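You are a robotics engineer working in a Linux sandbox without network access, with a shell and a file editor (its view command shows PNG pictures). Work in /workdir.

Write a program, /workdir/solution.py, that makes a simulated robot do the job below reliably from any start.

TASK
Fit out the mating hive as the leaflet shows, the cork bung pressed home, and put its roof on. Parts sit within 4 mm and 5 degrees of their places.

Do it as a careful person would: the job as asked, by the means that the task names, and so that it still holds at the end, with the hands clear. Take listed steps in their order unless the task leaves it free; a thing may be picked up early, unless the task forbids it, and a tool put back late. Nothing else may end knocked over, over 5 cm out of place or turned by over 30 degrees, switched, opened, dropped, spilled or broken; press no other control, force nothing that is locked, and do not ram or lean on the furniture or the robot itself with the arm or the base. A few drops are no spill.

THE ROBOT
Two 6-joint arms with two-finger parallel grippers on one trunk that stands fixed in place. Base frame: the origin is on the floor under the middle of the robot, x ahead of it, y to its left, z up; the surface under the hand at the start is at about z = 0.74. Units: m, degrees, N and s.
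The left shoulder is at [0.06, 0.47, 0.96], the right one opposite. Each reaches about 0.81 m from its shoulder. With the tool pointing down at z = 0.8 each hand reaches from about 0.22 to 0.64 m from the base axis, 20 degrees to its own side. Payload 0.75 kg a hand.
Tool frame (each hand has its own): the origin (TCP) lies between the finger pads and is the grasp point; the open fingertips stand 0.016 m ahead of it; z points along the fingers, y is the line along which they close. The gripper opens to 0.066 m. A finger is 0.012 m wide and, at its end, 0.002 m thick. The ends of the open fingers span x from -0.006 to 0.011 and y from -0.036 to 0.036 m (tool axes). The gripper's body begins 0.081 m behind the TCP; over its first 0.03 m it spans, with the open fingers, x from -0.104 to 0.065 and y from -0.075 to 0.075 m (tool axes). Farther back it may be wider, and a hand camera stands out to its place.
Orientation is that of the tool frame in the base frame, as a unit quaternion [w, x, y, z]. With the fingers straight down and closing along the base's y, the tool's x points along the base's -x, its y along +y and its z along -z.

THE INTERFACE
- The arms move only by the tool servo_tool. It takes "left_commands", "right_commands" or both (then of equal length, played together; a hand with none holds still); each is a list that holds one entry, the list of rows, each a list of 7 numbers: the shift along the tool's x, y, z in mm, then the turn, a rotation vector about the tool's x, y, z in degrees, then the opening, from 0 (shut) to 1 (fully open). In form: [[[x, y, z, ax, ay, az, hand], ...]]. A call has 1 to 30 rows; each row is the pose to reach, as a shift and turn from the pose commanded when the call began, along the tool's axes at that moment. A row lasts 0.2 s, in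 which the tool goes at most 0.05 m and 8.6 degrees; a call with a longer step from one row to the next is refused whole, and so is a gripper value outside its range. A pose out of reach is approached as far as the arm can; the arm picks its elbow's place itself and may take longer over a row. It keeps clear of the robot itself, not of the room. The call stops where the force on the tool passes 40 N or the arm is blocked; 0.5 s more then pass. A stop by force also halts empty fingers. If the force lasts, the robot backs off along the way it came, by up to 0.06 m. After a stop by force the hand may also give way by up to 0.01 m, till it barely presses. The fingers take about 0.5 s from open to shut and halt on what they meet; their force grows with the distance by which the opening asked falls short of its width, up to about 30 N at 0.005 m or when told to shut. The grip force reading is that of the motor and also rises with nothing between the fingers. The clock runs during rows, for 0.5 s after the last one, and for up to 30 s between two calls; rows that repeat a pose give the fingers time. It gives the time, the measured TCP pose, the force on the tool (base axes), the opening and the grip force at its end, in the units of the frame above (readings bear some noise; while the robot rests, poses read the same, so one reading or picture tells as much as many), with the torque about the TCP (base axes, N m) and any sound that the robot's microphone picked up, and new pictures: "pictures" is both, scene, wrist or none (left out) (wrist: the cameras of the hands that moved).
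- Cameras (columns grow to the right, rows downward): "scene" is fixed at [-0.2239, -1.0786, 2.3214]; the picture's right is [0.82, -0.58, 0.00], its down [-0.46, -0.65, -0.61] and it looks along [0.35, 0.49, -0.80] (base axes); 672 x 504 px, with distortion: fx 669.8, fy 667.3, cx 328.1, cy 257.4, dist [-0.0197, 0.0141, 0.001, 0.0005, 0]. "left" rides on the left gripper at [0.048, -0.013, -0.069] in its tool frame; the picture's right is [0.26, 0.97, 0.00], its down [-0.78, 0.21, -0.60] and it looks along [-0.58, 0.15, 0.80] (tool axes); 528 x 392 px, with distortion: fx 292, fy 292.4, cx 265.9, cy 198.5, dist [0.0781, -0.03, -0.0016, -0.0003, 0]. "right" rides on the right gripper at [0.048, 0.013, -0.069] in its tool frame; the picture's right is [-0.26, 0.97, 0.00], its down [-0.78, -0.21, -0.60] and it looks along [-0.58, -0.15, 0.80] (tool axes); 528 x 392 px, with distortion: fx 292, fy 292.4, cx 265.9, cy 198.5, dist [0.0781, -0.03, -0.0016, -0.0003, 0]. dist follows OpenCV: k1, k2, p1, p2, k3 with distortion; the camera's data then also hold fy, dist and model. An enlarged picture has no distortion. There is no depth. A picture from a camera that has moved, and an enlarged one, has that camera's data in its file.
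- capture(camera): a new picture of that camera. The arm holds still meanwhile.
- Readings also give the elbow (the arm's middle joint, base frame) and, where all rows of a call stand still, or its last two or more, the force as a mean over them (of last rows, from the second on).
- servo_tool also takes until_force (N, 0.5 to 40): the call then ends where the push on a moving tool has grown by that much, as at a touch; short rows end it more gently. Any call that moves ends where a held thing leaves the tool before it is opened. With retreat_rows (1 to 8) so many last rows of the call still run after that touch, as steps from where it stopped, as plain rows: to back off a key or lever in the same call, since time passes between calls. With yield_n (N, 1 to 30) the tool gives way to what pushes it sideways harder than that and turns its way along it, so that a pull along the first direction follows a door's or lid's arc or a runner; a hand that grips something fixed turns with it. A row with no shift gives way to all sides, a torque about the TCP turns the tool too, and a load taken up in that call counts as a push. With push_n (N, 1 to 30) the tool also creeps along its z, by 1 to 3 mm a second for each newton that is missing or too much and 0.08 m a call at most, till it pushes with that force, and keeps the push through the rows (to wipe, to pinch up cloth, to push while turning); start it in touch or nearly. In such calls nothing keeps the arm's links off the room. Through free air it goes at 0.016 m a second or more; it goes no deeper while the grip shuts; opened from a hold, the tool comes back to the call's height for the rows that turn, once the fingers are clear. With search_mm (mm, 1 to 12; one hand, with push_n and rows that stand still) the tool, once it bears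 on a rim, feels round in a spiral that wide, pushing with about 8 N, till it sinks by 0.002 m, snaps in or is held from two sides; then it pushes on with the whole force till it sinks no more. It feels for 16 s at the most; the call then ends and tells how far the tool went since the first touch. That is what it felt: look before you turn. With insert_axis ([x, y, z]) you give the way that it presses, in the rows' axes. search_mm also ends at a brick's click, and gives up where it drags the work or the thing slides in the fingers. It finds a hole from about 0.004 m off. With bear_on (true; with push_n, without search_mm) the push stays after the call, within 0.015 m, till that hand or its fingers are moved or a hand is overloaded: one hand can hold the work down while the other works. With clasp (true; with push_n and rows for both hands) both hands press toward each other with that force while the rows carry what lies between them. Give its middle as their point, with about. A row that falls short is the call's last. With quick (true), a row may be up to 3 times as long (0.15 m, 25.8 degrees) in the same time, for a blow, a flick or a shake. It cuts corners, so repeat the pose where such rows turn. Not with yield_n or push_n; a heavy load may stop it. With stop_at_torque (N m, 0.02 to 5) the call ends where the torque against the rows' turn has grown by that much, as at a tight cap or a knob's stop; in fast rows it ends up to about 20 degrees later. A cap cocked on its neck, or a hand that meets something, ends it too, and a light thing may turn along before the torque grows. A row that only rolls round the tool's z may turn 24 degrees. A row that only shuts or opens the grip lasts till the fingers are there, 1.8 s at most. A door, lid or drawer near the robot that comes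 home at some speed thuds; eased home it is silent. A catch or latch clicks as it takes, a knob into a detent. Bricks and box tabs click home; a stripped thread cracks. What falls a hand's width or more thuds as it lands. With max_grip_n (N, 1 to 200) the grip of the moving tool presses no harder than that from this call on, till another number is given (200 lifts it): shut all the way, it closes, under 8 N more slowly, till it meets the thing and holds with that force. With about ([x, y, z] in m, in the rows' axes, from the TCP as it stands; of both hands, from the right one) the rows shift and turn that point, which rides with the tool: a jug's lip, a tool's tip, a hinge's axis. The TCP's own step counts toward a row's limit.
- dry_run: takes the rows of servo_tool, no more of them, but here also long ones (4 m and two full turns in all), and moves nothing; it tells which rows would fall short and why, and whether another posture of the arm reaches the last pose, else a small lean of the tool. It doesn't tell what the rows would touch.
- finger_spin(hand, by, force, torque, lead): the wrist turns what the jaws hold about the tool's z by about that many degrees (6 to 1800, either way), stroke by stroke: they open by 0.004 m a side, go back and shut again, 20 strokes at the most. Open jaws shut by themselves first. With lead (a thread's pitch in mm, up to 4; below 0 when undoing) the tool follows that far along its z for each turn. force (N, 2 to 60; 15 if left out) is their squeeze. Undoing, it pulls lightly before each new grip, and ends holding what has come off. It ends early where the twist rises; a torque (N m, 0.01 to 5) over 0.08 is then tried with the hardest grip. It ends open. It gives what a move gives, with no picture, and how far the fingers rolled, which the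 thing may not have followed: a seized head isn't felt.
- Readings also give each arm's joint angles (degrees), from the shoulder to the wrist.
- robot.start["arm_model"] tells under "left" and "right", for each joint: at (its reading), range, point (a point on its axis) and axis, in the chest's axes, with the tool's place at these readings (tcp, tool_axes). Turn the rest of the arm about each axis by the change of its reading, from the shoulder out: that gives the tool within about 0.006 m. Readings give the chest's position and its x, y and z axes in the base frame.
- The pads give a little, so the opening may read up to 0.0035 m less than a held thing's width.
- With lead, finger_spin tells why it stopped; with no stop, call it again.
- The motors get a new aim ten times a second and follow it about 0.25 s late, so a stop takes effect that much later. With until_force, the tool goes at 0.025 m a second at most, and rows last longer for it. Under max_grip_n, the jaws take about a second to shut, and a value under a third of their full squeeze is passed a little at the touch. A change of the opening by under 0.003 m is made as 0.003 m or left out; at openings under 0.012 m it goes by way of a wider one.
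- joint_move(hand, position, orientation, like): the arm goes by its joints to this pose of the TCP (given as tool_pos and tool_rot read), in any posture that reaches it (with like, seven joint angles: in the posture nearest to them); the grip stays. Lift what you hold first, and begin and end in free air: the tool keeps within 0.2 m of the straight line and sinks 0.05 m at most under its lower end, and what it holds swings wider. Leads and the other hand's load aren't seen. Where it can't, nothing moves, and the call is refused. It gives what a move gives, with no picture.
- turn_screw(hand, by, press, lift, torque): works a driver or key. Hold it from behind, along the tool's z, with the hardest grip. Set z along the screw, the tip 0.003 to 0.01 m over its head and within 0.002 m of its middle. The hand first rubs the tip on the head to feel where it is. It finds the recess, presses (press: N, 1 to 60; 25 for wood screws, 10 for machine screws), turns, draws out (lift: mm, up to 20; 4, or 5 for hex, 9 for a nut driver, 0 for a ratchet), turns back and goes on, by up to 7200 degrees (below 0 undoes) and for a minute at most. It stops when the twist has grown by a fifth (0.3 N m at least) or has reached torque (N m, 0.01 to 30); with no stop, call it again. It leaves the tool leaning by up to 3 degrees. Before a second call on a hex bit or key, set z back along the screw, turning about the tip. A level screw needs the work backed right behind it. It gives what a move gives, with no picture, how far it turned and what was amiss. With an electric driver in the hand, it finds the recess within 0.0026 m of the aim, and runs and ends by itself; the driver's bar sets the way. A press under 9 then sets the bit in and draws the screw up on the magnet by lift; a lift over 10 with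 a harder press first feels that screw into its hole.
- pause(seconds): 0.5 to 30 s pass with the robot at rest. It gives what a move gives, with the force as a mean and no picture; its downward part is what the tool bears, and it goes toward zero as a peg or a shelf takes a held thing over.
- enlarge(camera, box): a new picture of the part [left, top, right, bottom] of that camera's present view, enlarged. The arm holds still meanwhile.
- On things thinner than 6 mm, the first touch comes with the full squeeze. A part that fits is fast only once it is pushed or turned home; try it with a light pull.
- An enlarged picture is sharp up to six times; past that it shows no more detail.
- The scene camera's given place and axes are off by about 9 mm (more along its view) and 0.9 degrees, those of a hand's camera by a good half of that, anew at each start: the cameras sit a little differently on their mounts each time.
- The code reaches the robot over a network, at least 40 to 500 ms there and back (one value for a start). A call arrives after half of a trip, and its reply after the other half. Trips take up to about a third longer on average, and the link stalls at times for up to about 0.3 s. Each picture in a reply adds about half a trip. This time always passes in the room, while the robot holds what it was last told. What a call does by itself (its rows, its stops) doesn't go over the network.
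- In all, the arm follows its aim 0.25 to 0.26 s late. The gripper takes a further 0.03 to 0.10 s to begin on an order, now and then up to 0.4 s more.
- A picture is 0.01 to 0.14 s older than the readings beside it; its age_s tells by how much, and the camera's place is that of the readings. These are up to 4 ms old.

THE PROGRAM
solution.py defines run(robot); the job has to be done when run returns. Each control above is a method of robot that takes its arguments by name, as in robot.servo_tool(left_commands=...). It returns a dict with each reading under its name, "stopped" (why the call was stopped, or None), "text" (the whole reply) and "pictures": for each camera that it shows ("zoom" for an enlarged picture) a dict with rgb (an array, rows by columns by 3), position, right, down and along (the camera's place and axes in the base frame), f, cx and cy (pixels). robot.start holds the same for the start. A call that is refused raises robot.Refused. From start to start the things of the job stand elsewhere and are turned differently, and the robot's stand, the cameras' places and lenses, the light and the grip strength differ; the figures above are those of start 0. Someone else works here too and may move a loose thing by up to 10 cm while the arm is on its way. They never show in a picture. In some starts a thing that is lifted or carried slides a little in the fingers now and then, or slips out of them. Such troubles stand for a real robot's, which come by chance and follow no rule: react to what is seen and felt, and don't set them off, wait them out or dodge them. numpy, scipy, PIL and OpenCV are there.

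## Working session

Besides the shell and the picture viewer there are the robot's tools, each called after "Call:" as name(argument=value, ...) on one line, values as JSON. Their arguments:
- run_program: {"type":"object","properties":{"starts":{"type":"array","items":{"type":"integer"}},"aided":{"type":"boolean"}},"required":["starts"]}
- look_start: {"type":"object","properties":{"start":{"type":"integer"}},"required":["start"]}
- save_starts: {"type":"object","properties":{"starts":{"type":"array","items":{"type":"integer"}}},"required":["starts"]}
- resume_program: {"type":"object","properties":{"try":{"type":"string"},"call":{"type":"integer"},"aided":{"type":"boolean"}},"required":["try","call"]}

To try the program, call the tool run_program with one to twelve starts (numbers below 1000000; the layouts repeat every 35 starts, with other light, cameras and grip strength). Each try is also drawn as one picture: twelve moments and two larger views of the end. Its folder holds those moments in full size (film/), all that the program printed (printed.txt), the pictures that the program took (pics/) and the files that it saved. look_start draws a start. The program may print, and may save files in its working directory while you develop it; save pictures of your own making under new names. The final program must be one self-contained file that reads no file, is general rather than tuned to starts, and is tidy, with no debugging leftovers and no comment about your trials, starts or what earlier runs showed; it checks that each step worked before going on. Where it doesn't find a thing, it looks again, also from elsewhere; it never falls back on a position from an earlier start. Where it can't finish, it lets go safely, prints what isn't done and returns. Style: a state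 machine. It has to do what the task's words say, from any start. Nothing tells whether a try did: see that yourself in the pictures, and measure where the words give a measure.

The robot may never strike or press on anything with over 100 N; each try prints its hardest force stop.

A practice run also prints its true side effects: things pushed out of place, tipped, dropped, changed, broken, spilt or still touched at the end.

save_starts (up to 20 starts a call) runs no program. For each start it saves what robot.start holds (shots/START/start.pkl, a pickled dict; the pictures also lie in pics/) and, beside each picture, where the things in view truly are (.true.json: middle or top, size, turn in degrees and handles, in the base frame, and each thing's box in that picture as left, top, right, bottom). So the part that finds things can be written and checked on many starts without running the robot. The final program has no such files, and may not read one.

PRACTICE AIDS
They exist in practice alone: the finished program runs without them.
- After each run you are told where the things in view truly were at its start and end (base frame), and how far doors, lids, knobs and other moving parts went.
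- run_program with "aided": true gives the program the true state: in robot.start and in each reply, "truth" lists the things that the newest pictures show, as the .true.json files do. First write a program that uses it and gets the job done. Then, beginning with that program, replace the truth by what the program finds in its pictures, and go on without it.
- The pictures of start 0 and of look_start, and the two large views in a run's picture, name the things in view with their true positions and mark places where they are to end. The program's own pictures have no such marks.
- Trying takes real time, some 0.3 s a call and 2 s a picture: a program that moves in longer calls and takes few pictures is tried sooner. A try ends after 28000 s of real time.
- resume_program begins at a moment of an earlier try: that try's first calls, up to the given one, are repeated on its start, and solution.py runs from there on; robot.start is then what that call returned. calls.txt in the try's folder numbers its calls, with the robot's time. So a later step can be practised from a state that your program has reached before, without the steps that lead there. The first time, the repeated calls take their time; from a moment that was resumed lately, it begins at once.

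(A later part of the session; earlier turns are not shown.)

```bash
cd /workdir && wc -l src/* && ls . dev runs | head -150
```

```text
   220 src/a_geometry.py
   124 src/b_parts.py
   220 src/c_vision.py
   134 src/d_belief.py
   297 src/e_arm.py
   245 src/f_cell.py
   217 src/g_plan.py
   181 src/h_find.py
   313 src/j_job.py
  1951 total
.:
build.py
dev
lg.sh
ll.sh
mont.py
pics
pics.py
runs
shots
show2.py
show_truth.py
showtag.py
sm.py
solution.py
src
start0

dev:
aided.py
bench.py
bench2.py
c1.py
c10.py
c11.py
c12.py
c13.py
c14.py
c2.py
c3.py
c4.py
c5.py
c6.py
c7.py
c8.py
c9.py
e1.py
e2.py
e3.py
e4.py
e5.py
ed.py
fake.py
fit008.pkl
geo.py
hive.py
hooks.py
k1.py
k2.py
kin.py
kin2.py
layouts.pkl
lib0.py
offline.py
study1.py
study2.py
study3.py
study4.py
study5.py
t_cal.py
t_cal2.py
t_cal3.py
t_cal4.py
t_find.py
t_find2.py
t_find3.py
t_fingers.py
t_tones.py
truth.py
util.py
vis.py
x_collect.py

runs:
002_start0
003_start0
004_start1
006_start4
007_start11
007_start15
007_start8
008_start39
008_start4
009_start1
009_start2
009_start37
010_start11
010_start8
011_start8
012_start35
012_start36
012_start38
012_start40
012_start41
012_start42
012_start44
012_start45
012_start48
012_start49
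012_start52
012_start54
013_start10
013_start3
013_start43
013_start5
013_start53
013_start7
015_start70
015_start71
015_start72
015_start73
015_start74
015_start75
015_start76
015_start77
015_start78
015_start79
015_start80
015_start81
```

```bash
cd /workdir && cat src/a_geometry.py src/b_parts.py src/c_vision.py
```

```text
"""Fit out the mating hive.

Every part is a small solid model that is found, and then followed, by matching its edges in the
pictures. One Kalman filter holds the poses of the parts together with the errors of the arms and
cameras. A state machine takes the leaflet's steps in order and looks at the result of each.
Lengths are in millimetres and angles in degrees, except in twists (exp6, log6), which use radians.
"""
from collections import namedtuple
from contextlib import suppress
from functools import lru_cache

import cv2
import numpy as np
from scipy.spatial import ConvexHull, cKDTree
from scipy.spatial.transform import Rotation

BENCH = 740.0
EYE4 = np.eye(4)
norm = np.linalg.norm

# How paints differ from the bench's wood in brightness, in red over green and in green over blue.
TINTS = {'wood': (0.15, -0.02, 0), 'green': (-0.25, -0.39, -0.07), 'zinc': (0.2, -0.23, -0.24), 'red': (-0.35, 0.07, -0.17),
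         'white': (0.03, -0.17, -0.17), 'yellow': (0.03, -0.07, 0.45), 'orange': (-0.05, 0.27, 0.24)}


# ------------------------------------------------------------------------------------------ poses

def pose(position=(0, 0, 0), rotation=np.eye(3)):
    T = np.eye(4)
    T[:3, :3], T[:3, 3] = rotation, position
    return T


def shift(x=0.0, y=0.0, z=0.0):
    p = np.stack(np.broadcast_arrays(x, y, z), -1)
    T = np.tile(EYE4, p.shape[:-1] + (1, 1))
    T[..., :3, 3] = p
    return T


def turn(axis, angle):
    a = np.radians(angle)
    i, j = {'x': (1, 2), 'y': (2, 0), 'z': (0, 1)}[axis]
    T = np.tile(EYE4, np.shape(a) + (1, 1))
    T[..., i, i] = T[..., j, j] = np.cos(a)
    T[..., j, i], T[..., i, j] = np.sin(a), -np.sin(a)
    return T


def inv(T):
    out = T.copy()
    out[..., :3, :3] = R = np.swapaxes(T[..., :3, :3], -1, -2)
    out[..., :3, 3:] = -R @ T[..., :3, 3:]
    return out


def apply(T, points):
    return np.asarray(points) @ np.swapaxes(T[..., :3, :3], -1, -2) + T[..., None, :3, 3]


def exp6(twist):
    return pose(twist[:3], Rotation.from_rotvec(twist[3:]).as_matrix())


def log6(T):
    return np.r_[T[:3, 3], Rotation.from_matrix(T[:3, :3]).as_rotvec()]


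def adjoint(T):
    R = T[:3, :3]
    return np.block([[R, np.cross(T[:3, 3], R.T).T], [np.zeros((3, 3)), R]])


def apart(A, B):
    """Distance and angle between two poses."""
    twist = log6(inv(A) @ B)
    return norm(twist[:3]), np.degrees(norm(twist[3:]))


def between(A, B, shares):
    twist = log6(inv(A) @ B)
    return np.array([A @ exp6(twist * share) for share in shares])


def spread(length, angle):
    """Covariance of a twist from standard deviations (one for all axes, or one for each)."""
    return np.diag(np.r_[np.ones(3) * length, np.ones(3) * np.radians(angle)] ** 2)


def grid(*axes):
    return [a.ravel() for a in np.meshgrid(*axes, indexing='ij')]


# ----------------------------------------------------------------------------------------- solids

def cuboid(x0, x1, y0, y1, z0, z1):
    return np.stack(grid((x0, x1), (y0, y1), (z0, z1)), 1).astype(float)


def circle(radius, z, x=0.0, y=0.0):
    a = np.arange(24) * np.pi / 12
    return np.c_[x + radius * np.cos(a), y + radius * np.sin(a), np.full(24, z)]


def lathe(*radii_and_heights):
    return np.vstack([circle(r, z) for r, z in radii_and_heights])


def prism(outline, axis, *levels):
    return np.vstack([np.insert(np.array(outline, float), axis, level, axis=1) for level in levels])


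class Shape:
    """A union of convex solids, each given as (corners, paint), and closed marks as (points, normal).

    It keeps sample points along those edges that can show in a picture. A 'plain' solid shows none,
    a 'black' one only its outline."""

    def __init__(self, solids, marks=(), gap=2.5):
        hulls = [ConvexHull(corners) for corners, _ in solids]
        planes = [np.unique(hull.equations.round(5), axis=0) for hull in hulls]
        self.solids, self.marks, self.planes = solids, marks, np.vstack(planes)
        self.first = np.cumsum([0] + [len(p) for p in planes[:-1]])
        self.corners = np.vstack([corners for corners, _ in solids])
        self.low, self.high = self.corners.min(0), self.corners.max(0)
        self.middle, self.radius = (self.low + self.high) / 2, norm(self.high - self.low) / 2
        edges = []
        for k, hull in enumerate(hulls):
            normal = hull.equations[:, :3]
            for f, (triangle, neighbours) in enumerate(zip(hull.simplices, hull.neighbors)):
                edges += [(*hull.points[np.delete(triangle, m)].ravel(), *normal[f], *normal[g], k)
                          for m, g in enumerate(neighbours) if g > f and normal[f] @ normal[g] < 0.9999]
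        for points, normal in marks:
            edges += [(*a, *b, *normal, *normal, -1) for a, b in zip(points, np.roll(points, 1, axis=0))]
        edges = np.array(edges)
        count = np.maximum(1, np.round(norm(edges[:, 3:6] - edges[:, :3], axis=1) / gap)).astype(int)
        share = np.concatenate([(np.arange(n) + 0.5) / n for n in count])
        edges, count = np.repeat(edges, count, axis=0), np.repeat(count, count)
        run, n1, n2, solid = edges[:, 3:6] - edges[:, :3], edges[:, 6:9], edges[:, 9:12], edges[:, 12].astype(int)
        points = edges[:, :3] + share[:, None] * run
        paint = np.array([name for _, name in solids] + ['mark'])

        def neighbour(side):
            depth = self.depths(points + 0.15 * side)
            depth[solid >= 0, solid[solid >= 0]] = 1
            return depth.min(1) < 0, paint[depth.argmin(1)] == paint[solid]

        (covered, _), (in1, like1), (in2, like2) = neighbour(n1 + n2), neighbour(n1 - n2), neighbour(n2 - n1)
        seam = ~covered & (in1 & like1 | in2 & like2)
        keep = ((solid < 0) | ~(seam | in1 & in2)) & (paint[solid] != 'plain')
        self.points, self.n1, self.n2 = points[keep], n1[keep], n2[keep]
        self.tangents = (run / norm(run, axis=1, keepdims=True))[keep]
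        self.lengths = (norm(run, axis=1) / count)[keep]
        self.rounded = (((n1 * n2).sum(1) > 0.94) & (solid >= 0) | (paint[solid] == 'black'))[keep]
        cell = min(14.0, self.radius / 4)
        self.probes = points[np.unique(np.round(points / cell), axis=0, return_index=True)[1]]

    def spots(self):
        """For each paint of known colour, a dozen points inside the solids that bear it."""
        inside = {}
        for corners, paint in self.solids:
            inside.setdefault(paint, []).extend((corners + corners.mean(0)) / 2)
        return {paint: np.array(points)[np.linspace(0, len(points) - 1, 12).astype(int)]
                for paint, points in inside.items() if paint in TINTS}

    def depths(self, points):
        return np.maximum.reduceat(points @ self.planes[:, :3].T + self.planes[:, 3], self.first, axis=1)

    def distance(self, points, limit):
        """A lower bound of the points' distances from the shape; good up to the limit."""
        out = norm(np.maximum(np.maximum(self.low - points, points - self.high), 0), axis=-1)
        near = out < limit
        close = points[near]
        if len(close):
            inner = np.concatenate([self.depths(close[i:i + 4000]).min(1) for i in range(0, len(close), 4000)])
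            out[near] = np.where(out[near] > 0, np.maximum(inner, out[near]), inner)
        return out

    def hides(self, points, eyes):
        """Whether the shape stands between each point and its eye."""
        ray = eyes - points
        length = norm(ray, axis=1, keepdims=True)
        ray = ray / length
        along = np.clip(((self.middle - points) * ray).sum(1, keepdims=True), 0, length)
        out = norm(points + along * ray - self.middle, axis=1) < self.radius
        if out.any():
            slope = ray[out] @ self.planes[:, :3].T
            slope[np.abs(slope) < 1e-9] = 1e-9
            cut = -(points[out] @ self.planes[:, :3].T + self.planes[:, 3] + 0.1) / slope
            enter = np.maximum.reduceat(np.where(slope < 0, cut, 0.3), self.first, axis=1)
            leave = np.minimum.reduceat(np.where(slope > 0, cut, length[out]), self.first, axis=1)
            out[out] = (np.maximum(enter, 0.3) < leave).any(1)
        return out

    def showing(self, eye):
        """Indices of the edge samples that show from the eye."""
        front1, front2 = (((eye - self.points) * n).sum(1) > 0 for n in (self.n1, self.n2))
        index = np.flatnonzero(np.where(self.rounded, front1 ^ front2, front1 | front2))
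        return index[~self.hides(self.points[index], eye)]


def hidden(points, eyes, bodies):
    """Whether any of the bodies, given as (shape, pose), stands between each point and its eye."""
    out = np.zeros(len(points), bool)
    for shape, T in bodies:
        back = inv(T)
        out |= shape.hides(apply(back, points), apply(back, eyes))
    return out


def clearance(points, radii, bodies, limit=30.0):
    """For each set of balls (the last axis but one) its least distance from the bodies, up to the limit."""
    out = np.full(points.shape[:-2], limit)
    flat = points.reshape(-1, 3)
    low, high, reach = flat.min(0), flat.max(0), limit + np.max(radii)
    for shape, T in bodies:
        middle = apply(T, shape.middle)[0]
        if norm(middle - np.clip(middle, low, high)) < shape.radius + reach:
            out = np.minimum(out, (shape.distance(apply(inv(T), points), limit + radii) - radii).min(-1))
    return out


# ------------------------------------------------------------------------------------------ parts

UP, FRONT = (0, 0, 1), (0, -1, 0)
PINCH = shift(2.8, 0, 12)           # where the fingertips hold a thing, in the tool's frame
DOWN = turn('y', 180)               # the tool points down and closes along y
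HALF_TURN, ROUND = turn('z', [0, 180]), turn('z', np.arange(0, 360, 15))
BAR_TOP = 123.4                     # of a frame that hangs in the box or in the stand
STAND_SLOTS, STAND_GATES = (75, 25, -25, -75), (110, 12.5)

Grip = namedtuple('Grip', 'tool width cost leeway', defaults=(0.0,))
Kind = namedtuple('Kind', 'shape symmetry grips rests gates berths falls', defaults=(EYE4[None], (), (EYE4,), (), (), ()))


def grips(point, heading, width, leans, cost=0.0, upright=0, cants=(0,)):
    """Tool poses that pinch a point across the heading, leaning about the line of closing, or canted against it."""
    return [Grip(shift(*point) @ turn('z', heading) @ turn('y', lean) @ turn('x', cant) @ DOWN @ flip @ inv(PINCH), width,
                 cost + ((lean - upright) / 30) ** 2 + abs(cant) / 2) for lean in leans for cant in cants for flip in HALF_TURN]


def notched_rails(notches, end, foot):
    """The two rails, in the box and in the stand, whose notches take the frames' bars."""
    cuts = [-end] + sorted(x + side * 8.9 for x in notches for side in (-1, 1)) + [end]
    solids = []
    for side in (-1, 1):
        solids.append((cuboid(-end, end, side * 57.5, side * 65.6, foot, 111.6), 'wood'))
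        for a, b in zip(cuts[::2], cuts[1::2]):
            tooth = [(a, 111.6), (b, 111.6), (b, 122), (b - 2.6 * (b < end), 124.5), (a + 2.6 * (a > -end), 124.5), (a, 122)]
            solids.append((prism(tooth, 1, side * 57.5, side * 65.6), 'wood'))
    return solids


def box_shape():
    solids = notched_rails((-79, -45, -11, 23), 104.2, 12) + [
        (cuboid(-108, 108, -99.5, 69.5, 0, 12), 'green'), (cuboid(35, 39, -57.5, 57.5, 70, 91.3), 'wood'),
        (cuboid(39, 96, -57.5, 57.5, 70, 77), 'wood')]
    for s in (-1, 1):
        solids += [(cuboid(-108, 108, s * 65.6, s * 69.5, 12, 130.5), 'green'),
                   (cuboid(s * 104.2, s * 108, -65.6, 65.6, 12, 130.5), 'green'),
                   (cuboid(s * 96, s * 104.2, -57.5, 57.5, 12, 124.5), 'wood'),
                   (cuboid(-45 + s * 25.8, -45 + s * 31, -77, -69.5, 12, 70), 'rail'),
                   (cuboid(-45 + s * 20, -45 + s * 25.8, -77, -73.5, 12, 62), 'rail')]
        guide = [(23 + s * 2.4, 12), (23 + s * 7.4, 12), (23 + s * 7.4, 108), (23 + s * 2.4, 101)]
        solids += [(prism(guide, 1, side * 52.1, side * 57.5), 'wood') for side in (-1, 1)]
    label = prism([(22.5, 46), (68.5, 46), (68.5, 92), (22.5, 92)], 1, -69.5)
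    return Shape(solids, [(label, FRONT)], 4)


def stand_shape():
    solids = notched_rails(STAND_SLOTS, 100, 94.3) + [(cuboid(-100, 100, -69.3, 69.3, 0, 7.7), 'wood')]
    for s in (-1, 1):
        solids.append((cuboid(-100, 100, s * 65.6, s * 69.5, 94.3, 124.5), 'wood'))
        solids += [(cuboid(end * 85.2, end * 100, s * 58.2, s * 69.3, 7.7, 94.3), 'wood') for end in (-1, 1)]
    return Shape(solids, gap=4)


def feeder_shape():
    a = np.radians(np.arange(0, 91, 18))
    corner = np.c_[23.3 + 3.7 * np.cos(a), 52.3 + 3.7 * np.sin(a)]
    solids = [(cuboid(-24.1, 24.1, -53.1, 53.1, 0, 4), 'white'), (cuboid(-24.1, 24.1, -1.9, 1.9, 4, 44), 'white')]
    for s in (-1, 1):
        end = np.vstack([corner[1:], corner[1:] * (-1, 1)]) * (1, s)
        solids += [(cuboid(s * 24.1, s * 27, -53.4, 53.4, 2, 44), 'white'), (prism(end, 2, 2, 44), 'white')]
    return Shape(solids)


def frame_shape():
    solids = [(cuboid(-7.9, 7.9, -64.3, 64.3, -11.2, 0), 'wood'), (cuboid(-5.6, 5.6, -48.7, 48.7, -100.3, -94.9), 'wood'),
              (cuboid(-1, 1, -43.3, 43.3, -94.9, -11.2), 'wax')]
    return Shape(solids + [(cuboid(-5.6, 5.6, s * 43.3, s * 48.7, -94.9, -11.2), 'wood') for s in (-1, 1)])


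def catalogue():
    leans = (-45, -35, -24, -12, 0, 12, 24, 35, 45)
    one_way = (0, 12, 24, 35, 45, 55)
    bar = [grip for y in (0, -25, 25) for grip in grips((0, y, -4), 90, 15.8, leans, abs(y) / 40)]
    walls = [(x, 63.5 * s, 0) for x in (-62, -28, 6, 48, 75) for s in (-1, 1)] + [(102 * s, y, 90) for y in (-35, 0, 35) for s in (-1, 1)]
    wall = [grip for x, y, heading in walls for grip in grips((x, y, 118), heading, 12, (-45, -24, 0, 24, 45))]
    slots = [('stand', shift(x, 0, BAR_TOP), STAND_GATES) for x in STAND_SLOTS]
    plate = [(-22, 0), (22, 0), (24.9, 3), (24.9, 84), (-24.9, 84), (-24.9, 3)]
    return {
        'box': Kind(box_shape(), grips=wall),
        'stand': Kind(stand_shape()),
        'block': Kind(Shape([(cuboid(-40, 40, -50, 50, 0, 4.5), 'wood'), (cuboid(-40, 40, 0, 50, 4.5, 35), 'wood'),
                             (cuboid(-40, 40, -42, -32.6, 4.5, 35), 'wood'), (cuboid(-40, 40, -27.4, -18, 4.5, 35), 'wood')],
                            [(circle(8.4, 35, 0, 25), UP)])),
        'feeder': Kind(feeder_shape(), HALF_TURN,
                       grips((0, 0, 35), 0, 3.8, leans) + grips((0, 0, 33), 90, 54, leans, 0.5), gates=(47.5,)),
        'float': Kind(Shape([(lathe((21, 0), (22, 1), (22, 7), (21, 8)), 'wood'), (lathe((7, 8), (7, 34), (5, 36)), 'wood')]),
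                      ROUND, grips((0, 0, 26), 0, 14, one_way), gates=(40,)),
        'excluder': Kind(Shape([(cuboid(-7.9, 7.9, -64.3, 64.3, -11.2, 0), 'red'), (cuboid(-1.5, 1.5, -56, 56, -109, -11.2), 'steel')]),
                         HALF_TURN, bar, (), (110, 93.5, 18.5), slots),
        'frame': Kind(frame_shape(), HALF_TURN, bar, (), (107.5, 18.5), slots),
        'slide': Kind(Shape([(prism(plate, 1, -2.6, 0), 'yellow'), (cuboid(-7.7, 7.7, -25, -2.6, 67, 83), 'yellow')], gap=2),
< truncated lines 316-317 >
...s((0, -3, 66), 90, 49.8, (25, 35, 45, 55), 0.5, 35)
                      + grips((0, -3, 62), 90, 49.8, (70, 90, 110), 0.5, 75, (0, -10, 10, -20, 20)),
                      rests=(turn('x', 71.5), turn('x', -90)), falls=(turn('x', 41),), gates=(117, 56.5),
                      berths=[('block', shift(0, -30, 4.5) @ flip @ shift(y=1.3), (30.5,)) for flip in HALF_TURN]),
        'crown board': Kind(Shape([(cuboid(-103, 103, -64.5, 64.5, 0, 6), 'wood'), (cuboid(-7.3, 7.3, -20.8, 20.8, 6, 23.5), 'red')],
                                  [(circle(11.6, 6, 67.5), UP), (circle(7.6, 6, -62), UP)]),
                            grips=grips((0, 0, 15), 90, 14.6, leans) + grips((0, 0, 15), 0, 42, leans, 0.6), gates=(6,),
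                            berths=[('stand', shift(x, 0, 124.5) @ turn('z', a), ()) for x in (-40, 0, 40) for a in (60, 90, 120)]),
        'cork': Kind(Shape([(lathe((10.5, 0), (11.5, 6)), 'plain'), (lathe((15, 6), (15, 20), (13, 22)), 'wood')], gap=2),
                     ROUND, grips((0, 0, 14.5), 0, 30, one_way), gates=(6,)),
        'cage': Kind(Shape([(lathe((6.8, 0), (6.8, 50)), 'orange'), (lathe((10.9, 50), (10.9, 65), (8.9, 67)), 'orange')], gap=2),
                     ROUND, grips((0, 0, 58.5), 0, 21.8, one_way) + grips((0, 0, 58.5), 0, 21.8, (70, 85, 100), 3, 70), rests=(EYE4, turn('x', 85.3)), gates=(50,),
                     berths=[('block', shift(0, 25, 4.5), (30.5,))]),
        'roof': Kind(Shape([(cuboid(-120.5, 120.5, -81.8, 81.8, 37, 41.5), 'zinc'), (cuboid(-118, 118, -78, 78, 0, 37), 'skirt'),
                            (cuboid(-28.8, 28.8, -6.9, 6.9, 41.5, 62), 'red')], gap=4), HALF_TURN,
                     grips((0, 0, 52), 0, 13.8, leans) + grips((0, 0, 52), 90, 57.6, leans, 1.0), gates=(36, 16)),
    }


# The leaflet's steps: each part, what it goes into, and where. The box has the feeder at +x and its entrance at -y.
STEPS = [('feeder', 'box', shift(67.5, 0, 77.3)),
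         ('float', 'feeder', shift(0, -27.6, 4.1)), ('float', 'feeder', shift(0, 27.6, 4.1)),
         ('excluder', 'box', shift(23, 0, BAR_TOP)),
         ('frame', 'box', shift(-11, 0, BAR_TOP)), ('frame', 'box', shift(-45, 0, BAR_TOP)), ('frame', 'box', shift(-79, 0, BAR_TOP)),
         ('slide', 'box', shift(-45, -70.2, 13.5)),
         ('crown board', 'box', shift(0, 0, 124.6)),
         ('cork', 'crown board', shift(67.5, 0, 0)), ('cage', 'crown board', shift(-62, 0, -44)),
         ('roof', 'box', shift(0, 0, 115))]


# ----------------------------------------------------------------------------------------- vision

Match = namedtuple('Match', 'pose score evidence information pull')
Outline = namedtuple('Outline', 'pixels normals lengths scale jacobian')


class View:
    """One picture, free of distortion. Poses given to it are in its camera's frame."""

    def __init__(self, rgb, focal=1.0, centre=(0, 0)):
        self.rgb, self.focal, self.centre = rgb, focal, np.array(centre)
        self.size = np.array(rgb.shape[1::-1])
        log = np.log(cv2.GaussianBlur(rgb.astype(np.float32), (0, 0), 0.8) + 25)
        self.tones = np.dstack([log.mean(2), 1.2 * (log[..., 0] - log[..., 1]), 0.8 * (log[..., 1] - log[..., 2])])
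        soft = cv2.GaussianBlur(self.tones, (0, 0), 0.8)
        self.slopes = cv2.Sobel(soft, -1, 1, 0) / 8, cv2.Sobel(soft, -1, 0, 1) / 8
        self.faint = 0.004 + 1.5 * float(np.median(norm(np.dstack(self.slopes), axis=2)))
        self._half = self._bins = None

    @classmethod
    def of(cls, picture):
        rgb, f, cx, cy = picture['rgb'], picture['f'], picture['cx'], picture['cy']
        if 'dist' in picture:
            lens, ideal = (np.array([[f, 0, cx], [0, fy, cy], [0, 0, 1]]) for fy in (picture['fy'], f))
            maps = cv2.initUndistortRectifyMap(lens, np.array(picture['dist'], float), None, ideal, rgb.shape[1::-1], cv2.CV_32FC1)
            rgb = cv2.remap(rgb, *maps, cv2.INTER_CUBIC, borderMode=cv2.BORDER_REPLICATE)
        return cls(rgb, f, (cx, cy))

    def half(self):
        if self._half is None:
            w, h = self.size // 2
            small = cv2.resize(self.rgb[:2 * h, :2 * w].astype(np.float32), (w, h), interpolation=cv2.INTER_AREA)
            self._half = View(small, self.focal / 2, (self.centre - 0.5) / 2)
        return self._half

    def wood(self):
        """The tones of the bench."""
        tones = self.tones[::4, ::4].reshape(-1, 3)
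        woody = (np.abs(tones[:, 1:] - (0.23, 0.26)) < (0.15, 0.11)).all(1)
        return np.median(tones[woody] if woody.mean() > 0.05 else tones, axis=0)

    def painted(self, points, paint):
        """How well the picture bears out a paint at these points; above 0.1 it does. Glare tells nothing against it."""
        uv = self.pixels(points)[None]
        like = likeness(self.read(self.tones, uv) - self.wood(), paint) + 0.27 * (paint == 'wood')
        return np.maximum(like, np.where(self.read(self.rgb, uv).max(2) > 248, 0.25, -1)).mean()

    def pixels(self, points):
        return self.centre + self.focal * points[..., :2] / np.maximum(points[..., 2:], 1)

    def shows(self, points, border=3):
        uv = self.pixels(points)
        return (points[..., 2] > 20) & (uv > border).all(-1) & (uv < self.size - 1 - border).all(-1)

    @staticmethod
    def read(image, uv):
        uv = uv.astype(np.float32)
        return cv2.remap(image, uv[..., 0], uv[..., 1], cv2.INTER_LINEAR, borderMode=cv2.BORDER_REPLICATE)

    def edginess(self, across, along):
        """Near 1 on a clear edge of the wanted direction, about 0 on texture, below 0 on one that crosses it."""
        across, along = norm(across, axis=-1), norm(along, axis=-1)
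        return (across - along) / (np.hypot(across, along) + self.faint)

    def bins(self):
        if self._bins is None:
            gx, gy = self.slopes
            turns = [(float(np.cos(a)), float(np.sin(a))) for a in np.arange(8) * np.pi / 8]
            self._bins = [cv2.GaussianBlur(self.edginess(c * gx + s * gy, c * gy - s * gx), (0, 0), 0.6) for c, s in turns]
        return self._bins

    def samples(self, shape, M, bodies):
        index = shape.showing(inv(M)[:3, 3])
        points = apply(M, shape.points[index])
        inside = self.shows(points)
        return index[inside][~hidden(points[inside], np.zeros(3), bodies)]

    def outline(self, shape, M, index):
        """The samples in the picture, and how far each moves across its edge for a twist of the shape."""
        points, run = apply(M, shape.points[index]), shape.tangents[index] @ M[:3, :3].T
        depth = np.maximum(points[:, 2:], 1)
        flat = run[:, :2] - points[:, :2] * run[:, 2:] / depth
        stretch, scale = norm(flat, axis=1) + 1e-9, self.focal / depth[:, 0]
        normals = np.c_[-flat[:, 1], flat[:, 0]] / stretch[:, None]
        push = np.c_[normals, -(normals * points[:, :2] / depth).sum(1)] @ M[:3, :3] * scale[:, None]
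        return Outline(self.pixels(points), normals, stretch * scale * shape.lengths[index], scale,
                       np.c_[push, np.cross(shape.points[index], push)])

    def nearest_edges(self, line, width, low, high):
        """For each sample, the offset along its normal of the likeliest edge between the bounds, and how clear that is."""
        steps = np.arange(-int(2 * width) - 3, int(2 * width) + 4)
        across = line.pixels[:, None] + steps[:, None] * line.normals[:, None]
        along = (line.normals[:, ::-1] * (1, -1))[:, None]
        profile = sum(self.read(self.tones, across + k * along) for k in (-1.5, 0, 1.5)) / 3
        slope = norm(profile[:, 2:] - profile[:, :-2], axis=2) / 2
        mid = slope[:, 1:-1]
        clear = ((mid >= slope[:, 2:]) & (mid > slope[:, :-2])) * mid / (mid + 2 * self.faint)
        clear *= (steps[2:-2] > low[:, None]) & (steps[2:-2] < high[:, None])
        best, row = (clear * np.exp(-0.5 * (steps[2:-2] / width) ** 2)).argmax(1), np.arange(len(mid))
        a, b, c = (slope[row, best + k] for k in range(3))
        return steps[best + 2] + np.clip(0.5 * (a - c) / (a - 2 * b + c - 1e-9), -0.5, 0.5), clear[row, best]

    def support(self, line):
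        """The picture's edginess at each sample."""
        slack = np.maximum(0.5, 0.25 * line.scale)[:, None, None] * np.array([-1, 0, 1])[:, None]
        gx, gy = (self.read(g, line.pixels[:, None] + slack * line.normals[:, None]) for g in self.slopes)
        c, s = line.normals.T[..., None, None]
        return self.edginess(c * gx + s * gy, c * gy - s * gx).max(1)

    def refine(self, shape, M, expected, covariance, bodies, widths):
        """Pull the shape onto the picture's edges, held back by what is known of its pose."""
        prior = np.linalg.inv(covariance)
        for k, width in enumerate(widths):
            if k % 3 == 0:
                index = self.samples(shape, M, bodies)
                if len(index) < 10:
                    return None
            line = self.outline(shape, M, index)
            width = max(width, 0.45 * np.median(line.scale))
            lengths, low, high = claims(line)
            offset, clear = self.nearest_edges(line, width, low - 0.3 * width, high + 0.3 * width)
            trust = clear * lengths / np.maximum(12, 10 * line.scale) / (0.1 + (0.15 * line.scale) ** 2)
            J, drift, step = line.jacobian, log6(inv(expected) @ M), np.zeros(6)
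            for _ in range(4):
                weight = trust / (1 + (2 * (offset - J @ step) / width) ** 2) ** 2
                information, pull = J.T @ (J * weight[:, None]), J.T @ (weight * offset)
                step = np.linalg.solve(information + prior, pull - prior @ drift)
            M = M @ exp6(step)
        line = self.outline(shape, M, index)
        lengths, support = claims(line)[0], self.support(line)
        return Match(M, np.average(support, weights=lengths), lengths @ (support - 0.25), information, pull - information @ step)

    def sweep(self, line, reach):
        """The outline's mean edginess for every shift of up to reach pixels."""
        size = 2 * reach + 1
        every = slice(None, None, 1 + len(line.pixels) // 240)
        direction = np.round(np.arctan2(line.normals[every, 1], line.normals[every, 0]) * 8 / np.pi).astype(int) % 8
        corner = np.round(line.pixels[every]).astype(int)
        padded = [cv2.copyMakeBorder(b, reach, reach, reach, reach, cv2.BORDER_CONSTANT) for b in self.bins()]
        total = np.zeros((size, size), np.float32)
        for k, (u, v), length in zip(direction, corner, line.lengths[every].tolist()):
            total += length * padded[k][v:v + size, u:u + size]
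        return total / line.lengths[every].sum()

    def match(self, shape, M, covariance, bodies):
        """The best match of a shape that is expected at M with this covariance, or None.

        Shifts across the picture are swept; the two widest of the other directions are sampled."""
        index = self.samples(shape, M, bodies)
        if len(index) < 10:
            return None
        middle = shape.points[index].mean(0)
        x, y, z = apply(M, middle)[0]
        lens = self.focal / z * np.array([[1, 0, -x / z], [0, 1, -y / z]]) @ M[:3, :3]
        lens = np.c_[lens, np.cross(middle, lens)]
        blur = lens @ covariance @ lens.T + np.eye(2)
        root = square_root(covariance - covariance @ lens.T @ np.linalg.solve(blur, lens @ covariance))
        line = self.outline(shape, M, index)
        _, sizes, modes = np.linalg.svd(line.jacobian @ root / np.sqrt(len(index)), False)
        reach, view, coarse = 3 * np.sqrt(np.linalg.eigvalsh(blur)[1]), self, 1
        while max(reach, 5 * sizes[0]) > 25 * coarse and shape.radius * view.focal > 60 * z:
            view, coarse = view.half(), 2 * coarse
        n = int(min(reach / coarse, 120)) + 1
        moves = coarse * np.stack(grid(*[np.arange(-n, n + 1)] * 2)[::-1], 1)
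        costs, starts = moves @ np.linalg.inv(blur), []
        counts = np.minimum(sizes[:2] / coarse * 1.2, (7, 3)).astype(int)
        for draw in np.stack(grid(*[np.arange(-c, c + 1) * 2.6 / (c + 0.5) for c in counts]), 1):
            trial = M @ exp6(root @ modes[:2].T @ draw)
            inside = index[view.shows(apply(trial, shape.points[index]), 0)]
            if 2 * len(inside) > len(index):
                merit = view.sweep(view.outline(shape, trial, inside), n)
                merit = merit - 0.005 * ((costs * moves).sum(1).reshape(merit.shape) + draw @ draw)
                starts += [(merit.flat[k], trial @ exp6(covariance @ lens.T @ costs[k])) for k in peaks(merit, 2)]
        starts.sort(key=lambda start: -start[0])
        widths = np.geomspace(np.clip(min(sizes[0], max(sizes[2], coarse)) + 1.5 * coarse, 2.5, 9), 1.5, 6)
        found = [self.refine(shape, start, M, covariance, bodies, widths) for _, start in starts[:4]]
        found = [m._replace(evidence=m.evidence / claims(line)[0].sum()) for m in found if m]
        return max(found, key=lambda m: m.evidence - 0.004 * surprise(M, m.pose, covariance), default=None)


def likeness(tint, paint):
    """How much more a colour, given as its difference from the bench's, is like the paint than the bench is."""
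    own = np.array(TINTS[paint], np.float32)
    scale = np.float32([0.35, 1, 1]) / np.float32(0.11 + 0.2 * norm(own[1:]))
    like, bench = (np.exp(-0.5 * ((scale * (colour - own)) ** 2).sum(-1)) for colour in (tint, 0))
    return (like - bench) * (0.4 if paint == 'wood' else 1)


def claims(line):
    """Edges that run side by side compete for what the picture shows.

    For each sample: its share of its length, and how far its claim reaches to either side."""
    near = cKDTree(line.pixels).query(line.pixels, min(14, len(line.pixels)))[1]
    offsets, normals = line.pixels[near] - line.pixels[:, None], line.normals[:, None]
    across, along = (offsets * normals).sum(2), (offsets * normals[..., ::-1] * (1, -1)).sum(2)
    reach = (line.lengths[near] + line.lengths[:, None]) / 2
    overlap = np.clip(reach - np.abs(along), 0, np.minimum(line.lengths[near], line.lengths[:, None])) / line.lengths[:, None]
    overlap *= np.abs((line.normals[near] * normals).sum(2)) > 0.9
    crowd = (overlap * np.exp(-0.5 * (across / 1.8) ** 2)).sum(1)
    low, high = (np.where((overlap > 0.25) & (side * across > 1), np.abs(across), 99).min(1) * side / 2 for side in (-1, 1))
    return line.lengths / np.maximum(crowd, 1), low, high


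def square_root(covariance):
    values, vectors = np.linalg.eigh(covariance)
    return vectors * np.sqrt(np.maximum(values, 0))


def peaks(image, count):
    """Flat indices of the highest local maxima."""
    image = image.astype(np.float32)
    tops = np.flatnonzero(image >= cv2.dilate(image, np.ones((5, 5), np.uint8)))
    return tops[np.argsort(-image.ravel()[tops])[:count]]


def surprise(expected, found, covariance):
    twist = log6(inv(expected) @ found)
    return twist @ np.linalg.solve(covariance, twist)
```

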